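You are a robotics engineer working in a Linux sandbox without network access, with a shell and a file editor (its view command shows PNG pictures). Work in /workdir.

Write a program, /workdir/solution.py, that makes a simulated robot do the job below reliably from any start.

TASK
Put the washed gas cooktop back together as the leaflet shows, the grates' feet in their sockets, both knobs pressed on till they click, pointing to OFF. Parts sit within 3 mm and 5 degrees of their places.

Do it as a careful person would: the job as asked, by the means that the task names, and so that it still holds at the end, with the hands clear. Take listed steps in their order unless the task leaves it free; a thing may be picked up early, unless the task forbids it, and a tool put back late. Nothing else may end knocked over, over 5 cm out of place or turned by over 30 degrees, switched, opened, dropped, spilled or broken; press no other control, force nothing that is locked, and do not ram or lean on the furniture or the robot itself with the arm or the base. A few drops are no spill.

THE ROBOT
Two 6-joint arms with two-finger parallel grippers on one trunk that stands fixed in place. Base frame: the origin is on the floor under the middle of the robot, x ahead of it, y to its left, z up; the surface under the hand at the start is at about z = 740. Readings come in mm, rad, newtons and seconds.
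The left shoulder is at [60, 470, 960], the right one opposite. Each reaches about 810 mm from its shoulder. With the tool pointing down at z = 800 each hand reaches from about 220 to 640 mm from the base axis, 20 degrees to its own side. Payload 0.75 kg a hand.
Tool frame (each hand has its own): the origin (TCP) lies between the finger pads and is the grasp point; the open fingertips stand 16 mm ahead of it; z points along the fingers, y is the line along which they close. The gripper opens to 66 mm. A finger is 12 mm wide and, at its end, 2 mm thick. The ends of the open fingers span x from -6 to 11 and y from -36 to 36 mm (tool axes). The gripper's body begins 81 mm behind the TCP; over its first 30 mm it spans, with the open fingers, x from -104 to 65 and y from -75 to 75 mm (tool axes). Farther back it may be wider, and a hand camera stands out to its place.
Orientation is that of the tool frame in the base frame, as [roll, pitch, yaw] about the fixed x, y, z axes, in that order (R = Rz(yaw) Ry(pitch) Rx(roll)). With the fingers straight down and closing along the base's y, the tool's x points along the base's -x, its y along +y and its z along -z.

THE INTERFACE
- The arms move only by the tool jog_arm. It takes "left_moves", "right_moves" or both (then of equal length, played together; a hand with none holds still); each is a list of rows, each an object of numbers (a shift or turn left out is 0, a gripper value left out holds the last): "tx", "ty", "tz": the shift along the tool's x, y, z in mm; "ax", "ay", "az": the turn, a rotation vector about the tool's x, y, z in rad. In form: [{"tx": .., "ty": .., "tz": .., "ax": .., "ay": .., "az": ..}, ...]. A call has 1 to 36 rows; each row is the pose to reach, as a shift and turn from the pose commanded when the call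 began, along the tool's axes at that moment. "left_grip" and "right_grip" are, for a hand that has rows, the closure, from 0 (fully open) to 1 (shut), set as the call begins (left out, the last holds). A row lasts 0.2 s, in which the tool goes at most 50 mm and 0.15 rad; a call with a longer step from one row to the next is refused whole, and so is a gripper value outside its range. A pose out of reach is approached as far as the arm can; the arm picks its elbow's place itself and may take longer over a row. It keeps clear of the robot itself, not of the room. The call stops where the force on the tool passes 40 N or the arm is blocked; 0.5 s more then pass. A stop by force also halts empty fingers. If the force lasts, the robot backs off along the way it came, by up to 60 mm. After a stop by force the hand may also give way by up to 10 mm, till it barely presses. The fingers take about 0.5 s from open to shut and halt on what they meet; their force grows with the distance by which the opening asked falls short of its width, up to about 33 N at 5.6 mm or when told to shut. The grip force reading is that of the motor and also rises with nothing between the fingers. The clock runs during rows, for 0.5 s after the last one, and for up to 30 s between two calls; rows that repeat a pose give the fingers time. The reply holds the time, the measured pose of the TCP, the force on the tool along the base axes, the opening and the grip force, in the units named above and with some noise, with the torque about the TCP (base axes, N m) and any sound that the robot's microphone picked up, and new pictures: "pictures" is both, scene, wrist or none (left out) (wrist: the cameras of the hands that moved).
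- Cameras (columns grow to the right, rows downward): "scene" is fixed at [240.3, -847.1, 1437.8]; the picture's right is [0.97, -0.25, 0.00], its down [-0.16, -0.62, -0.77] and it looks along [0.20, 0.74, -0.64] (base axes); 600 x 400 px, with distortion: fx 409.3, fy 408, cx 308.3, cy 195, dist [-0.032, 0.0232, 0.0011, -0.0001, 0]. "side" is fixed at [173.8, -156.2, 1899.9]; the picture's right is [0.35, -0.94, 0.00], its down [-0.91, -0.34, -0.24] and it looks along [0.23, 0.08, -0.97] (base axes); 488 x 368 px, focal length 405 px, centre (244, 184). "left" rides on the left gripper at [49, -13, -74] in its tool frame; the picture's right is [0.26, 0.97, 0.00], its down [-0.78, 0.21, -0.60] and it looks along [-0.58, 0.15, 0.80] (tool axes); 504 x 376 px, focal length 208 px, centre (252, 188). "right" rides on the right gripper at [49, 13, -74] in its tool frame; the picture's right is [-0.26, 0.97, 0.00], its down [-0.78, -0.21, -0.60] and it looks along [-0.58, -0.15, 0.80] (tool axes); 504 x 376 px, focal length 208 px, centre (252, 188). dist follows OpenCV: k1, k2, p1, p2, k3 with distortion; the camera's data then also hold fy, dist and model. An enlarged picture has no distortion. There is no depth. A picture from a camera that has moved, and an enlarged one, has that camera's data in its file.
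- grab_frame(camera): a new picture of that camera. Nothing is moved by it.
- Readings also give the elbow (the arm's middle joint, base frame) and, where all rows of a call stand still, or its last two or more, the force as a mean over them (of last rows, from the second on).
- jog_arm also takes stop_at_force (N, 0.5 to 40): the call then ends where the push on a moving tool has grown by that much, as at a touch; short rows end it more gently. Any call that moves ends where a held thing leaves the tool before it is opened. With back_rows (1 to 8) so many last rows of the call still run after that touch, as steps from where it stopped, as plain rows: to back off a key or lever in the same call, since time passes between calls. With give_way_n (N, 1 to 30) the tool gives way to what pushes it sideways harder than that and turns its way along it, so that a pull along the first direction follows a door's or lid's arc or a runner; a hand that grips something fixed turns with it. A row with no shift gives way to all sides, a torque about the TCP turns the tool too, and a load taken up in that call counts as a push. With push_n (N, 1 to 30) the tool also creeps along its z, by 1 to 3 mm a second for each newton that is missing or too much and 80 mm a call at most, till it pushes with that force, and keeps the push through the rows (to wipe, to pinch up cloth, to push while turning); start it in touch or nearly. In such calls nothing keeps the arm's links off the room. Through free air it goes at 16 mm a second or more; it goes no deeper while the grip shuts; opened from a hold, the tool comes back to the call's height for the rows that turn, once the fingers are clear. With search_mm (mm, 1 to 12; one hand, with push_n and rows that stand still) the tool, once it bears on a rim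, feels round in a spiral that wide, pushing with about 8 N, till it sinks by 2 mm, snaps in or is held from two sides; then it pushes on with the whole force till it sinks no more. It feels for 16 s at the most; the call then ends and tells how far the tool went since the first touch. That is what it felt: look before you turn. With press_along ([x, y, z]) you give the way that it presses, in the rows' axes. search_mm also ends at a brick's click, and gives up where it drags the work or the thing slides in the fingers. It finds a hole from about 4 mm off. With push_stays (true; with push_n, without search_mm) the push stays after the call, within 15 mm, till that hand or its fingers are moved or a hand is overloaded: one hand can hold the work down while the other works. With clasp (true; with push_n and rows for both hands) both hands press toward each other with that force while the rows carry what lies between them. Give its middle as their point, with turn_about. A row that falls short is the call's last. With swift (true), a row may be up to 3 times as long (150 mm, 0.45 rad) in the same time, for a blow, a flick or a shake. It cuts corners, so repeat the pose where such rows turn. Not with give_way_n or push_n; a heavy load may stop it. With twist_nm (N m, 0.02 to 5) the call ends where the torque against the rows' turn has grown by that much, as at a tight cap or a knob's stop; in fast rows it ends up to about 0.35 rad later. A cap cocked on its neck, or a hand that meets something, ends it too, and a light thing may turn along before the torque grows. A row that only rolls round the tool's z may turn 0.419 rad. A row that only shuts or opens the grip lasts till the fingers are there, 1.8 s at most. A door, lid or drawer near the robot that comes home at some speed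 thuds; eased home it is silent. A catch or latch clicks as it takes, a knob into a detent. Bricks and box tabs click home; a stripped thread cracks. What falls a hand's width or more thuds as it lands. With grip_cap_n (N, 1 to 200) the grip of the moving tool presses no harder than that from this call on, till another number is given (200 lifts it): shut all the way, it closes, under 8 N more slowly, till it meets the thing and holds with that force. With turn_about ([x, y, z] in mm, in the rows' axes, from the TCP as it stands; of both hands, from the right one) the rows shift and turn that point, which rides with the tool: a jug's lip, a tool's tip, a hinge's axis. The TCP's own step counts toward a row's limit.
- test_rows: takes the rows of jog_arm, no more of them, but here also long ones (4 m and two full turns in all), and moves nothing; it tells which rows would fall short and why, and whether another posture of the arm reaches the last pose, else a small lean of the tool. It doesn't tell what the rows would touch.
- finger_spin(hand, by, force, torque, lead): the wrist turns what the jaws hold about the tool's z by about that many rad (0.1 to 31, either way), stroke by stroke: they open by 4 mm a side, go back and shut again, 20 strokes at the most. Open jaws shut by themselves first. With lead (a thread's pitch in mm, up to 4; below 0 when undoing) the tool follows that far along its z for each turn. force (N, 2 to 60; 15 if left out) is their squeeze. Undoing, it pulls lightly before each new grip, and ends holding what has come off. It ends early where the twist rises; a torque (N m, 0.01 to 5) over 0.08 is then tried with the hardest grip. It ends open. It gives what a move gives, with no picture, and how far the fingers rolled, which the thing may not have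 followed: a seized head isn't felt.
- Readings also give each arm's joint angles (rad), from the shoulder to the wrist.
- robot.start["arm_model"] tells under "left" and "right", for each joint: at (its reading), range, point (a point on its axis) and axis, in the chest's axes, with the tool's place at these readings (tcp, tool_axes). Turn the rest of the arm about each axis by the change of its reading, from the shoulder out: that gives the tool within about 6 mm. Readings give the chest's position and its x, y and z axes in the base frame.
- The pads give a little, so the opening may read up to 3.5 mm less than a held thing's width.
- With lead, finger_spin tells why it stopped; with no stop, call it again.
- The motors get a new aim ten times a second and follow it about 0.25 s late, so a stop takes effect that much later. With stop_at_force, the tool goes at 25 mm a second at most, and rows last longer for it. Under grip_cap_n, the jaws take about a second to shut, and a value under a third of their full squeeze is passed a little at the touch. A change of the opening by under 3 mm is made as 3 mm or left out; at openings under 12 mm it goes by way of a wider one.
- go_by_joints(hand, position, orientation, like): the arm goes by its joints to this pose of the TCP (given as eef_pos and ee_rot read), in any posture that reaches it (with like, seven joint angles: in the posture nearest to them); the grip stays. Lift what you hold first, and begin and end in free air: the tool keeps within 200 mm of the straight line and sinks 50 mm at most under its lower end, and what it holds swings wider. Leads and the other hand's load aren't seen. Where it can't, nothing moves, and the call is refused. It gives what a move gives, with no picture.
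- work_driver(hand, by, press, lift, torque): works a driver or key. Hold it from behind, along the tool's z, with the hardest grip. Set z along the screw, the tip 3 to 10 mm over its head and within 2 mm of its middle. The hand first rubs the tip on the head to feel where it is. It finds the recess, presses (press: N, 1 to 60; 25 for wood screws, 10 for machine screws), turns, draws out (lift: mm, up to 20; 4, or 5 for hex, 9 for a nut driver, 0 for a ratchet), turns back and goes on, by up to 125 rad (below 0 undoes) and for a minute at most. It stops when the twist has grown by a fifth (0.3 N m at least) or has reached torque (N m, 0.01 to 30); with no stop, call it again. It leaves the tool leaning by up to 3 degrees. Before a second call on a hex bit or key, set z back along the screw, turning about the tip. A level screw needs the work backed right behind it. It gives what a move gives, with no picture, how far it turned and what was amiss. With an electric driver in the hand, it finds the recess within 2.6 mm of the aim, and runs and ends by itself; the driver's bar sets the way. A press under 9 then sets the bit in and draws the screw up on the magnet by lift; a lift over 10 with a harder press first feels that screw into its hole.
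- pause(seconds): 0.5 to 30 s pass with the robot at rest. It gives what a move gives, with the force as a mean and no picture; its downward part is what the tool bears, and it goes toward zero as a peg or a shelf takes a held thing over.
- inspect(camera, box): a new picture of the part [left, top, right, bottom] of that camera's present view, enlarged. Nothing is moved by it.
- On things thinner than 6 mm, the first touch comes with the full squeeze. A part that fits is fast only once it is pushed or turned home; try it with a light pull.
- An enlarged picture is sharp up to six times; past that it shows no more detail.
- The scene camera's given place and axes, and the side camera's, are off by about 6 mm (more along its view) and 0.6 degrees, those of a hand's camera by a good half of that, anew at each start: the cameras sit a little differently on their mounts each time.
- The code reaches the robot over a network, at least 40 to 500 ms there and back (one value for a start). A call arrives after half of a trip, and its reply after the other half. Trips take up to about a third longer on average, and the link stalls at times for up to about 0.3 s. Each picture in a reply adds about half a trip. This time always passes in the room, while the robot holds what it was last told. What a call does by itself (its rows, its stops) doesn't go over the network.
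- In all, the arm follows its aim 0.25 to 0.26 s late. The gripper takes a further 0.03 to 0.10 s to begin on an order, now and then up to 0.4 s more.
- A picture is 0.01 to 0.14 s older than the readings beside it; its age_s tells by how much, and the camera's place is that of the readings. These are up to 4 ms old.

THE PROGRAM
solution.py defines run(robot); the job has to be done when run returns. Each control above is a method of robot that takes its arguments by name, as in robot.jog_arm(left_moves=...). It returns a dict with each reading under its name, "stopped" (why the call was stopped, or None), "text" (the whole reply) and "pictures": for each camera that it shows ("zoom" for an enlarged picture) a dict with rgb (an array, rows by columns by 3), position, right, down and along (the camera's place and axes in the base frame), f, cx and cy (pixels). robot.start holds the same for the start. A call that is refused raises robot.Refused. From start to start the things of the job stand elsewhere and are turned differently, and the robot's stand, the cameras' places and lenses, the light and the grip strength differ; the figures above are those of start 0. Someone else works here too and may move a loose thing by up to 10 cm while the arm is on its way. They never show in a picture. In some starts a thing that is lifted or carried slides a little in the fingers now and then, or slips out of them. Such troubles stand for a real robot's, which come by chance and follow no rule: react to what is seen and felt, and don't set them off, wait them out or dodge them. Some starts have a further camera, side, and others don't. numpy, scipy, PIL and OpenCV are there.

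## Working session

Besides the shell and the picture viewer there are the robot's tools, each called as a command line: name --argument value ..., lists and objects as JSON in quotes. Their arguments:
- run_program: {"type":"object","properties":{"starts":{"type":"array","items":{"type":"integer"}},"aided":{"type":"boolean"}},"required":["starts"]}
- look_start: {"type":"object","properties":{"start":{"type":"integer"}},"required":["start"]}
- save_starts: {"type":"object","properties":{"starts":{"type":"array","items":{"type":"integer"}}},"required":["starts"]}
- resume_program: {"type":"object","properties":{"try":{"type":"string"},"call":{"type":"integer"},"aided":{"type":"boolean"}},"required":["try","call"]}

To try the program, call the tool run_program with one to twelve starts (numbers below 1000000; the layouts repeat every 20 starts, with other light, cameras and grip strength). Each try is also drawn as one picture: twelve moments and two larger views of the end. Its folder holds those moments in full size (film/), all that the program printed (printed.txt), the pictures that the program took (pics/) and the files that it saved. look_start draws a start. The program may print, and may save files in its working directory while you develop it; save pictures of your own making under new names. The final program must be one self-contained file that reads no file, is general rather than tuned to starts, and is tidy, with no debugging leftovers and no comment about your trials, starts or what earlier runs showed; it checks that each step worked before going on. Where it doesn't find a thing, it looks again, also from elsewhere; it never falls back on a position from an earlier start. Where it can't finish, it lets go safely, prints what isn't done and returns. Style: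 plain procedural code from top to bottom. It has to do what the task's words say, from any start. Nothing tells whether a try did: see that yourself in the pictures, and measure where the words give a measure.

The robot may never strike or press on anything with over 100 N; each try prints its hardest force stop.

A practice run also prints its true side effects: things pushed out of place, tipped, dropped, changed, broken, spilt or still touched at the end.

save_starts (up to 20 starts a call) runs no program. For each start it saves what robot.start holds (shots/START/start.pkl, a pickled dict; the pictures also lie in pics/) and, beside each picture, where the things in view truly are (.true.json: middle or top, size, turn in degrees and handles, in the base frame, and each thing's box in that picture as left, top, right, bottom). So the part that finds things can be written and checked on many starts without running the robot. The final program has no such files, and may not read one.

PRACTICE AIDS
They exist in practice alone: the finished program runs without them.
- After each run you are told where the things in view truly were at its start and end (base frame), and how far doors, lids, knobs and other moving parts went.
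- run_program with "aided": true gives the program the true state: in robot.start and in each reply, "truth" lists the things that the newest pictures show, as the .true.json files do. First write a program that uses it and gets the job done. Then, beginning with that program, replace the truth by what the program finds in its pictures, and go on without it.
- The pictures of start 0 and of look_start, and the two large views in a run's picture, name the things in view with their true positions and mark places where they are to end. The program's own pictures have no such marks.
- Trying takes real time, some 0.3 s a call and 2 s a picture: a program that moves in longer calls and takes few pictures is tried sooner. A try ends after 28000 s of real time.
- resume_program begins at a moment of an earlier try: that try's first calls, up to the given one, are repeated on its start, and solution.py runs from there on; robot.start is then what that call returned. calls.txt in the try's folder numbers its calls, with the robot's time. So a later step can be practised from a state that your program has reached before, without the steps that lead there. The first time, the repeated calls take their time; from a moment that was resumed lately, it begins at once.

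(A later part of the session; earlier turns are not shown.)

```bash
cd /workdir && ls && cat build.sh final.sh && wc -l dev/c?.py dev/dbg.py
```

```text
bak
build.sh
dev
final.sh
pics
runs
shots
solution.py
start0
view
cd /workdir; cat dev/c1.py dev/c2.py dev/c3.py dev/c4.py dev/c5.py dev/dbg.py $* > solution.py
cd /workdir; cat dev/c1.py dev/c2.py dev/c3.py dev/c4.py dev/c5.py | grep -v '#D$' > solution.py
   71 dev/c1.py
  236 dev/c2.py
  356 dev/c3.py
  218 dev/c4.py
  456 dev/c5.py
   34 dev/dbg.py
 1371 total
```

```bash
cd /workdir && cat dev/c1.py
```

```text
"""Puts the washed two-burner gas cooktop back together, in the leaflet's order.

Both arms first calibrate themselves on the cooktop with their hand cameras. Each
part is then found, gripped, measured in the fingers, steered onto its place and
checked there. Lengths are in mm, angles in rad, poses are 4 x 4 matrices.
"""
from contextlib import suppress
from itertools import product

import cv2
import numpy as np
from numpy.linalg import inv, norm
from scipy.ndimage import map_coordinates
from scipy.optimize import least_squares
from scipy.spatial.transform import Rotation


class Trouble(Exception):
    """A step did not work."""


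# ---------------------------------------------------------------- poses


def frame(rot=np.eye(3), at=(0, 0, 0)):
    pose = np.eye(4)
    pose[:3, :3], pose[:3, 3] = rot, at
    return pose


def shift(x=0, y=0, z=0):
    return frame(at=(x, y, z))


def turn(x=0, y=0, z=0):
    return frame(cv2.Rodrigues(np.array([x, y, z], float))[0])


def to_step(pose):
    return np.r_[pose[:3, 3], Rotation.from_matrix(pose[:3, :3]).as_rotvec()]


def nudged(pose, step):
    """The pose shifted and turned in place, along the base axes."""
    return frame(turn(*step[3:])[:3, :3] @ pose[:3, :3], pose[:3, 3] + step[:3])


def gap(a, b):
    """The step, along the base axes, that leads from pose b to pose a."""
    return to_step(frame(a[:3, :3] @ b[:3, :3].T, a[:3, 3] - b[:3, 3]))


def moved(pose, points):
    return np.asarray(points, float) @ pose[:3, :3].T + pose[:3, 3]


def heading_of(pose):
    return np.arctan2(pose[1, 0], pose[0, 0])


def lean_of(pose):
    return np.arccos(np.clip(pose[2, 2], -1, 1))


def tool_at(at, heading, lean):
    """The tool pointing down, leaning forward along the heading, its camera behind."""
    return shift(*at) @ turn(z=heading) @ turn(y=np.pi - lean)


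def wrap(angle, period=2 * np.pi):
    return (angle + period / 2) % period - period / 2
```

```bash
cd /workdir && cat dev/c2.py
```

```text
# ---------------------------------------------------------------- arms

JOINTS = [0, 1, 3, 4, 5, 6]
AXES = (2, 1, 1, 2, 1, 2)
WAIST, SHOULDER, ELBOW, TWIST, WRIST, ROLL = range(6)
ROW_KEYS = ("tx", "ty", "tz", "ax", "ay", "az")
OPEN = 66.0
EASY_STRETCH, STRETCH = 570.0, 596.0
SAG = np.array([0, 0.010, 0.006, 0, 0, 0])
LADEN_SAG = np.array([0, 0.022, 0.010, 0, 0, 0])
STIFFNESS = np.array([165, 280, 370, 60, 120, 20]) * 1000


def new_arm(robot, name):
    """An arm's record. Its joint angles are counted so that both arms are alike."""
    model, side = robot.start["arm_model"][name], 1 if name == "left" else -1
    chain = np.array([model["point"][1], model["point"][3], model["point"][5], model["tcp"]])
    upper, forearm, hand = norm(np.diff(chain, axis=0), axis=1)
    crook = np.arccos((chain[1, 2] - chain[0, 2]) / upper) - model["at"][1]
    lens = np.array([[0.256 * side, 0.9667, 0], [-0.7759, 0.2055 * side, -0.5964],
                     [-0.5765, 0.1527 * side, 0.8027]])
    mount = frame(Rotation.from_matrix(lens.T).as_matrix(), (48.7, -12.9 * side, -73.7))
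    arm = dict(
        robot=robot, name=name, side=side, links=(0, upper, forearm, 0, hand, 0),
        shoulder=chain[0] + [0, 0, round(robot.start["chest position"][2], -1)],
        signs=np.array([-side, 1, 1, -side, 1, -side]), zero=np.array([0, crook, -crook, 0, 0, 0]),
        mount=mount, mount_slack=4, white=np.ones(3), offset=np.zeros(6), sag=SAG, held=None, anchored=False)
    limits = np.array(model["range"])[JOINTS].T + arm["zero"]
    arm["lowest"], arm["highest"] = limits[0] + 0.03, limits[1] - 0.03
    arm["lowest"][ELBOW] = 0.12
    read(arm, robot.start)
    arm["aim"] = arm["q"].copy()
    return arm


def forward(arm, q):
    """The tool's pose and the Jacobian at these joint angles."""
    pose, axes, points = shift(*arm["shoulder"]), [], []
    for axis, angle, length in zip(AXES, q, arm["links"]):
        axes.append(pose[:3, axis])
        points.append(pose[:3, 3])
        pose = pose @ turn(*np.eye(3)[axis] * angle) @ shift(z=length)
    return pose, np.vstack([np.cross(axes, pose[:3, 3] - points).T, np.transpose(axes)])


def joints_for(arm, pose):
    """The joint angles for a pose, elbow up and wrist bent down; a stretched arm if it is too far."""
    _, upper, forearm, _, hand, _ = arm["links"]
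    wrist = pose[:3, 3] - hand * pose[:3, 2] - arm["shoulder"]
    waist = np.arctan2(wrist[1], wrist[0])
    elbow = np.arccos(np.clip((wrist @ wrist - upper ** 2 - forearm ** 2) / (2 * upper * forearm), -1, 1))
    shoulder = (np.arctan2(norm(wrist[:2]), wrist[2])
                - np.arctan2(forearm * np.sin(elbow), upper + forearm * np.cos(elbow)))
    rest = ((turn(z=waist) @ turn(y=shoulder + elbow)).T @ pose)[:3, :3]
    return np.array([waist, shoulder, elbow, np.arctan2(rest[1, 2], rest[0, 2]), lean_of(rest),
                     np.arctan2(rest[2, 1], -rest[2, 0])])


def strain(arm, pose, margin=0.25):
    """How awkward a pose is for the arm; infinite where it is within a margin of not working there."""
    q = joints_for(arm, pose)
    spare = np.r_[2 * (q - arm["lowest"]), 2.5 * (arm["highest"] - q), q[ELBOW] - 0.05, q[WRIST], 1.95 - abs(q[TWIST])]
    if spare.min() < margin:
        return np.inf
    return ((max(0, 0.9 - q[ELBOW]) / 0.3) ** 2 + (max(0, 0.7 - q[WRIST]) / 0.3) ** 2 + (q[ROLL] / 1.6) ** 4
            + (max(0, abs(q[TWIST]) - 0.5) / 0.7) ** 2)


def read(arm, reply):
    """Keeps the arm's readings; its joint angles are refined to give the pose that the robot tells."""
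    name, scale = arm["name"], np.array([1, 1, 1, 200, 200, 200])
    told = frame(Rotation.from_euler("xyz", reply[name + "_ee_rot"]).as_matrix(), reply[name + "_eef_pos"])
    q = np.array(reply[name + "_joint angles"])[JOINTS] * arm["signs"] + arm["zero"]
    for _ in range(2):
        now, jac = forward(arm, q)
        jac = jac * scale[:, None]
        q = q + np.linalg.solve(jac.T @ jac + 900 * np.eye(6), jac.T @ (gap(told, now) * scale))
    arm.update(q=q, opening=reply[name + "_opening"], force=np.array(reply[name + "_wrist_force"]))
    return reply


def tool_pose(arm):
    """Where the tool truly is, by the calibration."""
    return forward(arm, arm["q"] + arm["offset"])[0]


def anchor(arm):
    """In free air: gives the arm an absolute aim, so that later rows count from a known pose."""
    pose = forward(arm, arm["aim"])[0]
    like = np.insert((arm["aim"] - arm["zero"]) * arm["signs"], 2, 0)
    with suppress(arm["robot"].Refused):
        read(arm, arm["robot"].go_by_joints(
            hand=arm["name"], position=pose[:3, 3].tolist(), like=like.tolist(),
            orientation=Rotation.from_matrix(pose[:3, :3]).as_euler("xyz").tolist()))
        arm["anchored"] = True


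def send(arm, aims, grip=None, **options):
    """Plays these joint aims, one a row, and returns the last reply."""
    name = arm["name"]
    if grip is not None:
        options[name + "_grip"] = float(grip)
    for first in range(0, len(aims), 36):
        part = np.clip(aims[first:first + 36], arm["lowest"], arm["highest"])
        back = inv(forward(arm, arm["aim"])[0])
        rows = [dict(zip(ROW_KEYS, to_step(back @ forward(arm, q)[0]).tolist())) for q in part]
        reply = read(arm, arm["robot"].jog_arm(**{name + "_moves": rows}, **options))
        arm["aim"] = (arm["q"] if reply["stopped"] else part[-1]).copy()
        arm["anchored"] = arm["anchored"] and not reply["stopped"]
        logged(arm, part[-1], reply)  #D
        if arm["held"] and arm["opening"] < arm["empty"]:
            raise Trouble("the %s has slipped out of the fingers" % arm["held"]["name"])
        if reply["stopped"]:
            break
    return reply


def steps_between(arm, first, last, pace):
    """Joint aims from first to last, at most pace mm a row."""
    probes = [forward(arm, first + (last - first) * k / 2)[0] for k in range(3)]
    steps = np.array([gap(a, b) for a, b in zip(probes, probes[1:])])
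    rows = 2 * max(norm(steps[:, :3], axis=1).max() / pace, norm(steps[:, 3:], axis=1).max() / 0.13)
    return list(np.linspace(first, last, int(rows) + 2)[1:])


def drive(arm, path, pace=40, **options):
    """Goes through these true joint angles, leading the shoulder by what its friction costs."""
    aims, shoulder, aim = [], arm["q"][SHOULDER], arm["aim"]
    for goal in path:
        goal = goal - arm["offset"]
        new = goal - arm["sag"]
        if goal[SHOULDER] < shoulder:
            new[SHOULDER] -= 0.018 + 0.018 * np.sin(goal[SHOULDER])
        aims += steps_between(arm, aim, new, pace)
        shoulder, aim = goal[SHOULDER], new
    return send(arm, aims + aims[-1:], **options)


def to_polar(arm, pose):
    """A pose as the wrist's bearing, radius and height and the tool's heading, roll and lean."""
    wrist = pose[:3, 3] - arm["links"][WRIST] * pose[:3, 2] - arm["shoulder"]
    bearing = np.arctan2(wrist[1], wrist[0])
    upright = turn(z=-bearing) @ pose @ turn(y=np.pi)
    return np.r_[bearing, norm(wrist[:2]), wrist[2], Rotation.from_matrix(upright[:3, :3]).as_euler("ZXY")]


def from_polar(arm, polar):
    rot = Rotation.from_euler("ZXY", polar[3:]).as_matrix()
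    return (shift(*arm["shoulder"]) @ turn(z=polar[0]) @ frame(rot, (polar[1], 0, polar[2]))
            @ turn(y=np.pi) @ shift(z=arm["links"][WRIST]))


def glide(arm, *goals, pace=20, **options):
    """Takes the tool through these poses, swinging about the shoulder."""
    last, path = to_polar(arm, tool_pose(arm)), []
    for goal in goals:
        polar = to_polar(arm, goal)
        count = int(norm((polar - last) * [last[1] + 100, 1, 1, 180, 180, 180]) / pace) + 1
        path += [joints_for(arm, from_polar(arm, p)) for p in np.linspace(last, polar, count + 1)[1:]]
        last = polar
    return drive(arm, path, pace=min(45, pace + 20), **options)


def raised(arm, pose, height, radius=STRETCH):
    """The pose lifted, and drawn in so far that an arm which is nearly stretched is stretched no more."""
    reach = np.clip(norm(to_polar(arm, pose)[1:3]), EASY_STRETCH, STRETCH)
    polar = to_polar(arm, shift(z=height) @ pose)
    polar[1] = min(polar[1], radius, np.sqrt(max(0, reach ** 2 - polar[2] ** 2)))
    return from_polar(arm, polar)


def drawn_in(arm, pose):
    """The pose as near to the shoulder as is handy for swinging round."""
    poses = (raised(arm, pose, 0, radius) for radius in range(440, 561, 20))
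    return next((near for near in poses if strain(arm, near) < np.inf), pose)


def miss(arm, goal, point):
    return gap(goal @ shift(*point), tool_pose(arm) @ shift(*point))


def steer(arm, error, point, **options):
    """Makes one small step of a point of the tool.

    The shoulder, which sticks hard, is only ever lowered. Rocking the wrist a
    little makes the arm take up steps that are otherwise too small for it.
    """
    now, jac = forward(arm, arm["q"] + arm["offset"])
    jac[:3] += np.cross(jac[3:].T, now[:3, :3] @ point).T
    scale, damping = np.array([1, 1, 1, 60, 60, 150]), np.array([5.0, 25, 25, 3, 3, 3])
    jac *= scale[:, None]
    error = error / max(1, norm(error[:3]) / 15, norm(error[3:]) / 0.06)
    step = np.linalg.solve(jac.T @ jac + np.diag(damping ** 2), jac.T @ (error * scale))
    if step[SHOULDER] < 0:
        damping[SHOULDER] = 1e5
        step = np.linalg.solve(jac.T @ jac + np.diag(damping ** 2), jac.T @ (error * scale))
    aim = np.clip(arm["aim"] + step, arm["q"] - 0.08, arm["q"] + 0.06)
    if step[SHOULDER] > 0.001:
        aim[SHOULDER] = max(aim[SHOULDER], (arm["q"] + step - arm["sag"])[SHOULDER] - 0.01)
    rocking = [aim + 0.006 * np.eye(6)[ROLL], aim] * 5
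    return send(arm, steps_between(arm, arm["aim"], aim, 12) + rocking + [aim], **options)


def settle(arm, goal, point=(0, 0, 0), within=0.7, height=1.0, tries=10):
    """Works a point of the tool down onto its place in the goal pose. Returns what is left."""
    for _ in range(tries):
        error = miss(arm, goal, point)
        if norm(error[:2]) < within and abs(error[2]) < height and abs(error[5]) < 0.008:
            break
        steer(arm, error * 0.75, point)
    return miss(arm, goal, point)


def descend(arm, goal, point=(0, 0, 0), step=10):
    """Lowers the tool towards a pose, correcting its course at each step. Tells if nothing bore it up."""
    stalls, error = 0, miss(arm, goal, point)
    while error[2] < -step / 3:
        down, before = min(-error[2], step), error[2]
        steer(arm, np.r_[0.7 * error[:2], -down, 0.7 * error[3:]], point)
        error = miss(arm, goal, point)
        stalls = stalls + 1 if error[2] - before < 0.4 * down else 0
        if stalls > 6 or stalls and arm["force"][2] > 9:
            return False
    return True


def relax(arm):
    """Ends any push: aims the arm at where it is."""
    aim = arm["q"] - arm["sag"]
    return send(arm, steps_between(arm, arm["aim"], aim, 12) + [aim])


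def set_grip(arm, opening, rows=4, **options):
    return send(arm, [arm["aim"]] * rows, grip=1 - opening / OPEN, **options)
```

```bash
cd /workdir && cat dev/c3.py
```

```text
# ---------------------------------------------------------------- shapes
# A shape is a list of convex pieces. A piece's tone names the colour mixes in one of
# which it is darker than what lies round it; pieces with no tone only hide things.

TABLE, DECK = 740.0, 802.0
BURNERS = {"left": (-100, 30), "right": (100, 30)}
VALVES = {"left": (-100, -97), "right": (100, -97)}
FOOT = 77.0
SAT = 10
SHINY = [(0.4, 0.4, 0.4), (-0.4, -0.4, -0.4)]
TONES = {"black": [(1, 0, 0)], "grey": [(0.33, 0.33, 0.33)], "white": [(0, 0, -1)], "brass": [(0, -0.6, 1)],
         "red": [(-0.6, 1, 0)], "steel": [(1, 0, -1), *SHINY], "hole": [(-1, 0, 1), *SHINY],
         "any": [(0.7, 0, 0), (-0.7, 0, 0), (0, 0, 0.7), (0, 0, -0.7)]}


def piece(points, tone=None, solid=True, keep=None, spacing=4):
    return dict(points=np.array(points, float), tone=tone, solid=solid, keep=keep, spacing=spacing)


def lathe(profile, at=(0, 0), count=60):
    angles = np.arange(count) * 2 * np.pi / count
    return np.vstack([np.c_[at[0] + r * np.cos(angles), at[1] + r * np.sin(angles), np.full(count, z)]
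                      for r, z in profile])


def block(low, high, rounding=0):
    ways = lathe([(np.cos(a), np.sin(a)) for a in np.radians(np.arange(-82.5, 90, 15))], count=24)
    ways = moved(turn(z=np.radians(7.5)), ways)
    corners = np.where(ways > 0, np.array(high) - rounding, np.array(low) + rounding)
    return np.unique(corners + rounding * ways, axis=0)


def cooktop_shape():
    shape = [piece(block((-200, -125, -60), (200, 125, 0), 5), "white", False, lambda p: p[:, 2] > -8, 12)]
    for side, (u, v) in BURNERS.items():
        for a, b in ((-1, -1), (-1, 1), (1, -1), (1, 1)):
            shape.append(piece(lathe([(9.35, 0), (9.35, 6.4), (9.05, 6.7)], (u + a * FOOT, v + b * FOOT), 36), "grey"))
        shape.append(piece(lathe([(19, 0), (19, 20), (17, 22)], (u, v)), "grey"))
        shape.append(piece(lathe([(9, 0), (9, 2)], VALVES[side], 36), "grey"))
        shape.append(piece(lathe([(3, 0), (3, 20), (1.5, 22)], VALVES[side], 12)))
    return shape


def finger_shape(opening):
    blade = [(8.91, -0.43, 14.92), (-0.87, -0.43, 14.73), (8.91, 1.32, 14.92), (-0.87, 1.32, 14.73),
             (20.8, 2.4, -45), (20.8, 28.1, -45), (-26.1, 6.6, -55), (-26.1, 10, -55)]
    root = np.vstack([lathe([(13, -1), (13, 34)], count=16)[:, [0, 2, 1]] + [21, 0, -58],
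                      block((-28, 0, -75), (28, 34, -60))])
    shape = []
    for side in (-1, 1):
        shape.append(piece((np.array(blade) + [0, opening / 2, 0]) * [1, side, 1], "black",
                           keep=lambda p: p[:, 2] > np.where(p[:, 0] > 3, -25, -45)))
        shape.append(piece((root + [0, opening / 2, 0]) * [1, side, 1]))
    return shape


COOKTOP = cooktop_shape()


# ---------------------------------------------------------------- seeing


def photo(arm):
    """A picture from the arm's camera, with its true pose and the fingers blanked out."""
    told = send(arm, [arm["aim"]], pictures="wrist")["pictures"][arm["name"]]
    picture = dict(smooth=cv2.GaussianBlur(np.float32(told["rgb"] / arm["white"]), (0, 0), 0.8), f=told["f"],
                   centre=np.array([told["cx"], told["cy"]]), q=arm["q"], pose=tool_pose(arm) @ arm["mount"],
                   hidden=np.zeros(told["rgb"].shape[:2], np.uint8))
    picture.update(rgb=told["rgb"], white=arm["white"])  #D
    return hiding(picture, [(finger_shape(arm["opening"]), tool_pose(arm))])


def pixels(picture, seen):
    return seen[..., :2] / np.maximum(seen[..., 2:], 3) * picture["f"] + picture["centre"]


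def hiding(picture, things, margin=4):
    """The picture with these (shape, pose) pairs blanked out."""
    hidden = np.zeros_like(picture["hidden"])
    for shape, pose in things:
        for part in shape:
            seen = moved(inv(picture["pose"]) @ pose, part["points"])
            if seen[:, 2].max() > 3:
                cv2.fillConvexPoly(hidden, cv2.convexHull(pixels(picture, seen).astype(np.int32)), 1)
    return dict(picture, hidden=picture["hidden"] | cv2.dilate(hidden, np.ones((2 * margin + 1,) * 2, np.uint8)))


def colours_at(picture, spots):
    at = [spots[..., 1] - 0.5, spots[..., 0] - 0.5]
    return np.stack([map_coordinates(picture["smooth"][..., k], at, order=1, mode="nearest") for k in range(3)], -1)


def colours_of(picture, points):
    """The colours at those of these points that the picture shows."""
    spots = pixels(picture, moved(inv(picture["pose"]), points))
    spots = spots[(spots > 0).all(1) & (spots < picture["hidden"].shape[::-1]).all(1)]
    return colours_at(picture, spots[picture["hidden"][spots[:, 1].astype(int), spots[:, 0].astype(int)] == 0])


def outline(picture, shape, pose):
    """Points on the shape's visible outlines: their pieces, places in the shape, pixels and normals."""
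    view, found, covers = inv(picture["pose"]) @ pose, [np.zeros((0, 8))], []
    for index, part in enumerate(shape):
        seen = moved(view, part["points"])
        if seen[:, 2].min() < 8:
            continue
        flat = pixels(picture, seen)
        first = cv2.convexHull(flat.astype(np.float32), returnPoints=False).ravel()
        second = np.roll(first, -1)
        edges = flat[second] - flat[first]
        lengths = norm(edges, axis=1) + 1e-9
        normals, ends = np.c_[edges[:, 1], -edges[:, 0]] / lengths[:, None], np.cumsum(lengths)
        if part["solid"]:
            covers.append((index, normals, (flat[first] * normals).sum(1)))
        if part["tone"]:
            along = np.arange(0.5, ends[-1], np.clip(ends[-1] / 12, 2, part["spacing"]))
            edge = np.searchsorted(ends, along)
            share = ((along - ends[edge]) / lengths[edge] + 1)[:, None]
            near, far = seen[first[edge], 2:], seen[second[edge], 2:]
            true_share = share * near / (share * near + (1 - share) * far)
            places = part["points"][first[edge]] * (1 - true_share) + part["points"][second[edge]] * true_share
            rows = np.c_[np.full(len(edge), index), places, flat[first[edge]] + share * edges[edge], normals[edge]]
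            found.append(rows[part["keep"](places)] if part["keep"] else rows)
    rows = np.vstack(found)
    rows = rows[((rows[:, 4:6] > 4) & (rows[:, 4:6] < np.array(picture["hidden"].shape[::-1]) - 4)).all(1)]
    rows = rows[picture["hidden"][rows[:, 5].astype(int), rows[:, 4].astype(int)] == 0]
    solid = np.array([part["solid"] for part in shape])
    for index, normals, levels in covers:
        outside = (rows[:, 4:6] @ normals.T - levels).max(1) > 1.2
        rows = rows[outside | (rows[:, 0] == index) | ~solid[rows[:, 0].astype(int)]]
    return rows[:, 0].astype(int), rows[:, 1:4], rows[:, 4:6], rows[:, 6:]


def find_edges(picture, tones, spots, normals, reach):
    """How far out along each normal the picture's edge lies, and how strong it is."""
    out = np.arange(-reach - 1, reach + 1.01, 0.5)
    across = np.array([-1, 0, 1])[:, None, None, None] * (normals[:, None, ::-1] * [-1, 1])
    colours = colours_at(picture, spots[:, None] + out[:, None] * normals[:, None] + across).mean(0)
    change, out, each = colours[:, 2:] - colours[:, :-2], out[1:-1], np.arange(len(spots))
    slope = np.zeros(change.shape[:2])
    for tone in set(tones):
        slope[tones == tone] = (change[tones == tone] @ np.transpose(TONES[tone])).max(2)
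    peaks = np.where((slope[:, 1:-1] >= slope[:, :-2]) & (slope[:, 1:-1] >= slope[:, 2:]), slope[:, 1:-1], 0)
    best = np.argmax(peaks / (abs(peaks) + SAT) * (1 - 0.5 * (out[1:-1] / reach) ** 2), 1) + 1
    before, peak, after = slope[each, best - 1], slope[each, best], slope[each, best + 1]
    fine = np.clip(0.5 * (before - after) / np.minimum(before - 2 * peak + after, -1e-6), -1, 1)
    return out[best] + 0.5 * fine, peaks[each, best - 1]


def fit(pictures, shape, start, slack, reaches=(10, 6, 4, 3)):
    """Moves a shape from its start pose until its outlines lie on the pictures' edges.

    slack tells how far it may well be off, as a step. Returns the pose and the share
    of the outlines that have an edge under them.
    """
    pose, prior = start, np.diag(1 / np.square(slack))
    for reach in reaches:
        matches, count = [], 0
        for picture in pictures:
            parts, places, spots, normals = outline(picture, shape, pose)
            if len(parts):
                offs, strengths = find_edges(picture, np.array([shape[k]["tone"] for k in parts]), spots, normals, reach)
                good, count = strengths > 3, count + len(parts)
                matches.append((picture, places[good], (spots + offs[:, None] * normals)[good], normals[good]))
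        if count < 12:
            return start, 0.0
        for sharpness in (2, 3, 4, 6):
            slopes, errors = [], []
            for picture, places, edges, normals in matches:
                seen = moved(inv(picture["pose"]) @ pose, places)
                errors.append(((edges - pixels(picture, seen)) * normals).sum(1))
                pull = np.c_[normals, -(normals * seen[:, :2]).sum(1) / seen[:, 2]] * picture["f"] / seen[:, 2:]
                pull = pull @ picture["pose"][:3, :3].T
                slopes.append(np.c_[pull, np.cross(places @ pose[:3, :3].T, pull)])
            slopes, errors = np.vstack(slopes), np.concatenate(errors)
            weights = 1 / (1 + (errors / max(0.7, reach / sharpness)) ** 2) ** 2
            pose = nudged(pose, np.linalg.solve(slopes.T @ (slopes * weights[:, None]) + prior,
                                                slopes.T @ (weights * errors) - prior @ gap(pose, start)))
    return pose, (abs(errors) < 1).sum() / count


def directions(image, blur):
    """The image's slopes, cut down to about unit length at clear edges."""
    image = cv2.GaussianBlur(image, (0, 0), blur)
    slopes = np.array([cv2.Sobel(image, cv2.CV_32F, 1, 0), cv2.Sobel(image, cv2.CV_32F, 0, 1)]) / 8
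    return slopes / (norm(slopes, axis=0) + 8 / blur)


def slid(picture, shape, pose, reach=25):
    """The pose swung about the camera to where the outlines best meet the picture's edges."""
    parts, _, spots, normals = outline(picture, shape, pose)
    if not len(parts):
        return pose
    margins = (0, 0), (0, 0), (reach, reach), (reach, reach)
    fields = {tone: np.pad([directions(picture["smooth"] @ np.float32(mix), 1.2) for mix in TONES[tone]], margins)
              for tone in {shape[k]["tone"] for k in parts}}
    votes = 0
    for k, (u, v), normal in zip(parts, spots.astype(int), normals):
        window = fields[shape[k]["tone"]][:, :, v:v + 2 * reach + 1, u:u + 2 * reach + 1]
        votes = votes + np.maximum(0, np.tensordot(normal, window, (0, 1)).max(0)) ** 2
    move = np.array(np.unravel_index(votes.argmax(), votes.shape))[::-1] - reach
    old, new = (np.r_[(spots.mean(0) + m - picture["centre"]) / picture["f"], 1] for m in (0, move))
    return picture["pose"] @ turn(*np.cross(old / norm(old), new / norm(new))) @ inv(picture["pose"]) @ pose


def best_of(fits):
    return max(fits, key=lambda found: found[1])


def refit(picture, shape, expected, slack, reach=25):
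    """The best fit of a shape that may be some way off its expected pose, also nearer or farther."""
    middle = slid(picture, shape, expected, reach)
    ray = middle[:3, 3] - picture["pose"][:3, 3]
    fits = [fit([picture], shape, start, slack) for start in (expected, middle)]
    for share in (-0.03, 0, 0.03):
        start = slid(picture, shape, shift(*share * ray) @ middle, 5)
        fits.append(fit([picture], shape, start, slack, (3, 3, 2.5)))
    return best_of(fits)


def candidates(picture, shape, base, level, headings, count):
    """Likely poses of a shape that stands at height base, from a plan view cut at level above it."""
    cell, reach = 2.0, 480
    corner = picture["pose"][:2, 3] + 150 * picture["pose"][:2, 2] - reach
    ticks = (np.arange(2 * reach / cell) + 0.5) * cell
    ground = np.dstack([*np.meshgrid(corner[0] + ticks, corner[1] + ticks), np.full((len(ticks),) * 2, base + level)])
    seen = moved(inv(picture["pose"]), ground)
    at = np.float32(pixels(picture, seen) - 0.5)
    shown = (cv2.remap(1 - picture["hidden"], at, None, cv2.INTER_NEAREST) > 0) & (seen[..., 2] > 20)
    shown = cv2.erode(np.uint8(shown), np.ones((3, 3), np.uint8))
    tones = {part["tone"] for part in shape} - {None}
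    plan = cv2.remap(picture["smooth"], at, None, cv2.INTER_LINEAR)
    fields = {tone: np.float32(directions(plan @ np.float32(TONES[tone][0]), 1.5) * shown) for tone in tones}
    half = int(max(norm(part["points"][:, :2], axis=1).max() for part in shape) / cell) + 6
    above = dict(pose=shift(z=-1e5), f=1e5 / cell, centre=np.array([half + 0.5] * 2),
                 hidden=np.zeros((2 * half + 1,) * 2, np.uint8))
    votes = np.zeros((len(headings), *shown.shape), np.float32)
    for vote, heading in zip(votes, headings):
        parts, _, spots, normals = outline(above, shape, turn(z=heading))
        for tone in tones:
            mine = np.array([shape[k]["tone"] == tone for k in parts])
            for axis in (0, 1):
                stamp = np.zeros(above["hidden"].shape, np.float32)
                np.add.at(stamp, tuple(spots[mine, ::-1].astype(int).T), normals[mine, axis] / len(parts))
                vote += cv2.filter2D(fields[tone][axis], -1, stamp, borderType=cv2.BORDER_CONSTANT)
    best, poses = votes.max(0), []
    while len(poses) < count and best.max() > 0.15:
        v, u = np.unravel_index(best.argmax(), best.shape)
        poses.append(shift(*ground[v, u, :2], base) @ turn(z=headings[votes[:, v, u].argmax()]))
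        cv2.circle(best, (int(u), int(v)), 12, 0, -1)
    return poses


# ---------------------------------------------------------------- calibration

LOOSE = (12, 12, 12, 0.05, 0.05, 0.05)
CALIBRATION_VIEWS = ((400, 130, 1030, -35, 0), (440, 120, 930, 0, 5), (440, 140, 930, -80, 5),
                     (520, 110, 900, -35, 25), (470, 40, 930, -45, 15), (400, 160, 920, -20, 20))
SURVEY_VIEWS = ((240, 110, 1060, 0, 5), (260, 430, 1060, 0, 5), (500, 330, 1060, 0, 10), (430, 560, 1060, 10, 10))
OTHER_VIEWS = ((260, 640, 1040, 15, 5), (330, 250, 980, -60, 5), (200, 250, 1000, -45, 0), (540, 480, 1000, 0, 20),
               (420, 80, 1020, -40, 15))


def view_pose(arm, view):
    """A view given for the left arm, in mm and degrees, as a pose of this arm."""
    x, y, z, heading, lean = view
    return tool_at((x, y * arm["side"], z), np.radians(heading) * arm["side"], np.radians(lean))


def park(arm):
    travel(arm, view_pose(arm, (280, 500, 1080, 0, 10)))


def travel(arm, goal, floor=930):
    """Takes the hand to a pose with the tool above floor on the way, drawn in where it swings far."""
    for pace in (28, 14, 7):
        ends = [raised(arm, pose, max(0, floor - pose[2, 3])) for pose in (tool_pose(arm), goal)]
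        if norm(ends[0][:2, 3] - ends[1][:2, 3]) > 120:
            ends[1:1] = [drawn_in(arm, pose) for pose in ends]
        stopped = glide(arm, *ends, goal, pace=pace)["stopped"]
        if stopped and "blocked" not in stopped:
            break
        if not stopped and norm(miss(arm, goal, (0, 0, 0))[:3]) < 60:
            return arm["anchored"] or anchor(arm)
        arm["aim"] = arm["q"] - arm["sag"]
        anchor(arm)
    raise Trouble("the %s arm was stopped on its way" % arm["name"])


def sight_fingers(arm, pictures):
    """Finds how the camera truly sits on the hand, from the dark fingers before the brightest of these views."""
    brightest = np.max([picture["smooth"] for picture in pictures], axis=0)
    picture = dict(pictures[0], pose=arm["mount"], hidden=np.zeros_like(pictures[0]["hidden"]),
                   smooth=np.maximum(brightest, 0.35 * np.percentile(brightest, 90)))
    fingers, slack = finger_shape(arm["opening"]), (6, 6, 6, 0.01, 0.01, 0.01)
    starts = [slid(picture, fingers, shift(*share * arm["mount"][:3, 3])) for share in np.linspace(-0.16, 0.16, 9)]
    pose, score = best_of(fit([picture], fingers, start, slack, (5, 4, 3, 3)) for start in starts)
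    trace("fingers", score, pose[:3, 3])  #D
    if score > 0.8:
        arm["mount"], arm["mount_slack"] = inv(pose) @ arm["mount"], 0.4


def sight_cooktop(picture, expected=None):
    """The cooktop's pose as this picture shows it, or None."""
    tries = [] if expected is None else [slid(picture, COOKTOP, expected)]
    for search in (False, True):
        if search:
            tries = candidates(picture, COOKTOP, DECK, 3, np.radians(np.arange(-120, -59, 3)), 4)
        fits = [fit([picture], COOKTOP, pose, LOOSE, (12, 8, 5, 3, 3)) for pose in tries]
        pose, score = max(fits, key=lambda f: f[1], default=(None, 0))
        if score > 0.65:
            return pose
    return None


def calibrate(world):
    """Finds the cooktop, the joints' zero errors and the cameras' mounts, all from views of the cooktop."""
    arms, sights = world["arms"], []
    for index, arm in enumerate(arms):
        pose, pictures, whites = None, [], []
        for view in CALIBRATION_VIEWS + SURVEY_VIEWS + OTHER_VIEWS:
            if len(pictures) >= len(CALIBRATION_VIEWS) and len(whites) >= 4:
                break
            travel(arm, view_pose(arm, view))
            picture = photo(arm)
            pictures.append(picture)
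            found = sight_cooktop(picture, pose)
            keep("cal", picture, hand=index, found=found, mount=arm["mount"], aim=arm["aim"])  #D
            if found is not None:
                pose = found
                sights.append((index, picture["q"], inv(picture["pose"]) @ pose))
                whites.append(colours_of(picture, moved(pose, lathe([(130, 0), (60, 0)]) * [1, 0.5, 1])))
        park(arm)
        if len(whites) < 3:
            raise Trouble("the %s camera does not find the cooktop" % arm["name"])
        sight_fingers(arm, pictures)
        white = np.median(np.vstack(whites), axis=0)
        arm["white"] = white / white.mean()

    def errors(x):
        cooktop, out = shift(x[24], x[25], DECK) @ turn(z=x[26]), []
        for index, q, seen in sights:
            arm, own = arms[index], x[12 * index:12 * index + 12]
            camera = forward(arm, q + own[:6])[0] @ nudged(arm["mount"], own[6:])
            out.append(gap(cooktop @ inv(seen), camera) / np.repeat([0.4, 0.0013], 3))
        slacks = [np.r_[[0.04] * 6, [arm["mount_slack"]] * 3, [0.005] * 3] for arm in arms]
        return np.r_[np.ravel(out), x[:24] / np.ravel(slacks)]

    x = least_squares(errors, np.r_[np.zeros(24), pose[:2, 3], heading_of(pose)], x_scale="jac").x
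    x = least_squares(errors, x, x_scale="jac", loss="soft_l1", f_scale=2).x
    for arm, own in zip(arms, x[:24].reshape(2, 12)):
        arm["offset"], arm["mount"] = own[:6], nudged(arm["mount"], own[6:])
    world["cooktop"] = shift(x[24], x[25], DECK) @ turn(z=x[26])
    trace("calibrated", len(sights), np.degrees(x[:6]), np.degrees(x[12:18]), x[24:26], np.degrees(x[26]), np.sqrt(np.mean(errors(x) ** 2)))  #D
```

```bash
cd /workdir && cat dev/c4.py
```

```text
# ---------------------------------------------------------------- parts
# A part's frame has its origin under its middle; a knob's arrow points along x.
# A grip is the place along y, the tool's heading and the width between the pads.
# Heights: level, of the outline seen from above; tip, of the fingertips; touch, of
# the pads' middle; seat, of the origin over the deck; entry, of the way into the seat.


def grate_shape():
    shape = []
    for quarter in range(4):
        around = turn(z=quarter * np.pi / 2)
        shape += [piece(moved(around, points), "black") for points in (
            block((-FOOT, FOOT - 3.8, 27), (FOOT, FOOT + 3.8, 35.8), 0.8), block((-3.2, 24.3, 46.7), (3.2, 80.6, 56), 0.8),
            block((-3, 71.4, 34), (3, 80.8, 48)), lathe([(2.4, 0), (3.9, 2), (3.9, 36)], (FOOT, FOOT), 16))]
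    return shape


def bowl_shape():
    return [piece(lathe([(63, 20)], count=120), "steel", False), piece(lathe([(60.5, 20)], count=120), "steel", False),
            piece(lathe([(20, 2.5)]), "hole", False, spacing=2), piece(lathe([(46, 0), (63, 10), (63, 20)]), None, False)]


def knob_shape():
    return [piece(lathe([(18, 0), (18, 6), (16, 8)]), "red", spacing=3),
            piece(block((-17, -7.1, 12), (17, 7.1, 25.2), 1.5), "red", spacing=3),
            piece([(2.1, 4.4, 25.2), (2.1, -4.4, 25.2), (16.8, 0, 25.2)], "white", False, spacing=3)]


def head_kind(radius, stem):
    return dict(shape=[piece(lathe([(radius, 12), (radius, 26)]), "brass"), piece(lathe([(stem, 0), (stem, 12)]), "brass")],
                colours=["brass"], patch=(radius - 4, 26), level=20, radius=radius, height=26, period=0,
                grips=[(0, 0, 2 * radius)], tip=9, touch=19, seat=10, entry=12)


def cap_kind(radius):
    return dict(shape=[piece(lathe([(radius, 6), (radius, 11), (radius / 2, 13.2)]), "black"),
                       piece(lathe([(radius - 9, 0), (radius - 7.5, 1.5), (radius - 7.5, 6)]), "black")],
                colours=["black"], patch=(radius - 8, 12), level=9, radius=radius, height=14, period=0,
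                grips=[(0, 0, 2 * radius)], tip=4.5, touch=8.5, seat=30, entry=6)


KINDS = {
    "drip bowl": dict(shape=bowl_shape(), colours=["steel", "black"], patch=(40, 1), level=18, radius=63, height=20, period=0,
                      grips=[(61.7, 0, 2.5), (-61.7, 0, 2.5)], tip=12, touch=16, seat=0, entry=22),
    "large burner head": head_kind(29, 13), "small burner head": head_kind(22, 9),
    "large burner cap": cap_kind(29), "small burner cap": cap_kind(22),
    "pan grate": dict(shape=grate_shape(), colours=["black", "wood", "steel"], patch=(52, 56), level=30, radius=82, height=56,
                      period=np.pi / 2, grips=[(52.5, 0, 57), (-52.5, 0, 57)], tip=48.5, touch=52, seat=0, entry=7),
    "burner knob": dict(shape=knob_shape(), colours=["red"], patch=(11, 16), level=14, radius=18, height=25,
                        period=2 * np.pi, grips=[(0, 0, 14), (0, np.pi, 14), (0, np.pi / 2, 34), (0, -np.pi / 2, 34)],
                        tip=12.5, touch=20, seat=2.5, entry=20),
}


# ---------------------------------------------------------------- planning

RELAY_COST = 8
LEANS = np.radians(np.arange(2, 56, 4))
GRATE_REACH = 525


def grip_pose(kind, grip, lean):
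    """The tool's pose in the part's frame: its lowest corner at the kind's tip height, its pads centred."""
    side, heading, _ = grip
    tool = tool_at((0, 0, 0), 0, lean)
    near, far, near_root, far_root = moved(tool, [(8.9, 0, 14.9), (-0.9, 0, 14.7), (20.8, 0, -45), (-26.1, 0, -55)])
    level = near[2] + kind["touch"] - kind["tip"]
    edges = np.array([near, near_root]), np.array([near, far, far_root])
    middle = np.mean([np.interp(level, edge[:, 2], edge[:, 0]) for edge in edges])
    return shift(y=side) @ turn(z=heading) @ shift(-middle, 0, kind["tip"] - near[2]) @ tool


def hand_points(opening):
    points = [(x, y, -81) for x in np.linspace(-104, 65, 10) for y in np.linspace(-75, 75, 9)]
    for z in np.linspace(15, -60, 7):
        back = (15 - z) / 60
        for x in (9 + 12 * back, -1 - 22 * back):
            points += [(x, side * (opening / 2 + y), z) for side in (-1, 1) for y in (0, 2 + 26 * back)]
    return np.array(points)


def obstacles(world, part, pose):
    """The pose, half sides or radius, and height of all that stands round a part at this pose."""
    things = [(world["cooktop"], (200, 125), 0)]
    for other in world["parts"]:
        kind = KINDS[other["name"]]
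        if other is not part and other["pose"] is not None:
            things.append((other["pose"], (81, 81) if other["name"] == "pan grate" else kind["radius"], kind["height"]))
        if other["name"] == "burner knob":
            things.append((world["cooktop"] @ other["place"], 9, 21))
    return things[:1] + [thing for thing in things[1:] if norm(thing[0][:2, 3] - pose[:2, 3]) > 15]


def clearance(things, points):
    """How near the points come to these things, from above or from the side."""
    least = np.inf
    for pose, size, height in things:
        local = moved(inv(pose), points)
        aside = (abs(local[:, :2]) - size).max(1) if np.ndim(size) else norm(local[:, :2], axis=1) - size
        least = min(least, np.maximum(aside, local[:, 2] - height).min())
    return least


def footprint(part):
    radius = KINDS[part["name"]]["radius"]
    points = lathe([(radius, 16)], count=32)
    if part["name"] == "pan grate":
        points[:, :2] *= radius / abs(points[:, :2]).max(1, keepdims=True)
    return points


def can_lift(arm, part, pose, tool):
    """Whether the part's weight acts near enough to the shoulder for it to be lifted off the table."""
    points = moved(pose, [moved(tool, (0, 0, -arm["links"][WRIST])), tool[:3, 3], (0, 0, 0)]) - arm["shoulder"]
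    return norm(points[:, :2], axis=1) @ (0.62, 0.2, 0.18) < part["reach"] or pose[2, 3] > TABLE + 20


def cheapest(options):
    return min(options, key=lambda option: option[0])


def nearest_arm(world, point):
    return min(world["arms"], key=lambda arm: norm(arm["shoulder"] - point))


def best_turn(world, arm, part, pose, tool, opening, way, lifting=False):
    """Of the poses that the part's symmetry makes equal to this one, the easiest to work at, with its cost.

    way is the shift by which the hand comes there or leaves.
    """
    points, things, best = hand_points(opening), obstacles(world, part, pose), (np.inf, None)
    for angle in np.arange(0, 2 * np.pi - 0.01, KINDS[part["name"]]["period"] or np.pi / 12):
        turned = pose @ turn(z=angle)
        cost = strain(arm, turned @ tool)
        if cost < best[0] and (not lifting or can_lift(arm, part, turned, tool)):
            hand = moved(turned @ tool, points)
            cost = (max(cost, strain(arm, way @ turned @ tool)) + (max(0, 12 - clearance(things, hand)) / 3.5) ** 3
                    + max(0, TABLE + 3 - hand[:, 2].min()) ** 3)
            best = cheapest([best, (cost, turned)])
    return best


def plan_move(world, part, source, target, arms, how, limit=150):
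    """The easiest way to take a part from source to target in one grip; it has no arm if there is none.

    how is "seat", "set down" or "pull"; a part that is pulled stays on the table.
    """
    kind, best, pulled = KINDS[part["name"]], dict(cost=limit, arm=None), how == "pull"
    way = target @ inv(source) if pulled else shift(z=25)
    for lean, arm, grip in product(LEANS, arms, kind["grips"]):
        tool, opening = grip_pose(kind, grip, lean), min(OPEN, grip[2] + 17)
        cost = ((lean - 0.15) / 0.3) ** 2 + (max(0, lean - 0.7) / 0.08) ** 2 + 4 * abs(np.sin(grip[1]))
        if cost < best["cost"]:
            taking, start = best_turn(world, arm, part, source, tool, opening, way, not pulled)
            cost += taking
        if cost < best["cost"]:
            putting, end = ((0, way @ start) if pulled else
                            best_turn(world, arm, part, target, tool, opening, shift(z=kind["entry"] + 15)))
            if cost + putting < best["cost"]:
                best = dict(cost=cost + putting, arm=arm, grip=grip, lean=lean, tool=tool, opening=opening,
                            start=start, end=end, how=how)
    return best


def free_spots(world, part, arms, count):
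    """Poses, handy for these arms, in which the part can stand: on the deck's front strip or on the table."""
    kind, cooktop, found = KINDS[part["name"]], world["cooktop"], []
    spots = [cooktop @ shift(u, -95) for u in (-160, -35, 0, 35, 160) if kind["radius"] < 30]
    spots += [cooktop @ shift(u, v, TABLE - DECK) for u in range(-700, 701, 20) for v in range(-300, 121, 20)]
    spots.sort(key=lambda spot: max(max(450, norm(arm["shoulder"] - spot[:3, 3])) for arm in arms)
               + 0.2 * norm(spot[:3, 3] - part["pose"][:3, 3]))
    things = obstacles(world, part, shift())
    for spot in spots:
        for angle in np.arange(6) * kind["period"] / 6 if kind["period"] else [0]:
            points = moved(spot @ turn(z=angle), footprint(part))
            if clearance(things, points) < 15 or any(0 < norm(pose[:2, 3] - spot[:2, 3]) < 30 for pose in found):
                continue
            if all(cv2.pointPolygonTest(world["table"], tuple(point[:2]), False) > 0 for point in points):
                found.append(spot @ turn(z=angle))
        if len(found) >= count:
            break
    return found


def plan_pull(world, part, target):
    """The best way to pull a part that is too far out to be lifted over the table, towards the nearer shoulder."""
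    source, plans = part["pose"], []
    arm, things = nearest_arm(world, source[:3, 3]), obstacles(world, part, source)
    inward = (arm["shoulder"] - source[:3, 3]) * [1, 1, 0]
    for swing, length in product((0, 0.4, -0.4, 0.8, -0.8), (30, 55, 80)):
        way = moved(turn(z=swing), inward * length / norm(inward))
        swept = np.vstack([moved(shift(*share * way) @ source, footprint(part)) for share in (0.4, 0.7, 1)])
        plan = plan_move(world, part, source, shift(*way) @ source, [arm], "pull")
        onward = plan_move(world, part, shift(*way) @ source, target, [arm], "seat", 50 - length * np.cos(swing) / 8)
        plan["cost"] += onward["cost"] + RELAY_COST + length / 50 + 2 * max(0, 8 - clearance(things, swept))
        plans.append(plan)
    return min(plans, key=lambda plan: plan["cost"])


def plan_route(world, part):
    """The next move of a part: to its seat, or to a spot where it gets another grip or the other hand."""
    arms, source, target = world["arms"], part["pose"], world["cooktop"] @ part["place"]
    best = plan_move(world, part, source, target, arms, "seat")
    if best["cost"] > RELAY_COST and part["name"] == "pan grate" and source[2, 3] < TABLE + 20:
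        best = min(best, plan_pull(world, part, target), key=lambda plan: plan["cost"])
    if best["cost"] > RELAY_COST:
        nearest = [nearest_arm(world, pose[:3, 3]) for pose in (source, target)]
        for spot in free_spots(world, part, arms if nearest[0] is not nearest[1] or not best["arm"] else nearest, 14):
            second = plan_move(world, part, spot, target, arms, "seat", best["cost"] - RELAY_COST)
            first = plan_move(world, part, source, spot, arms, "set down", best["cost"] - RELAY_COST - second["cost"])
            if first["arm"] and second["arm"]:
                best = dict(first, cost=first["cost"] + second["cost"] + RELAY_COST)
    if not best["arm"]:
        part["last"], part["pose"] = source[:3, 3], None
        raise Trouble("no hand can take the %s to its place" % part["name"])
    return best
```

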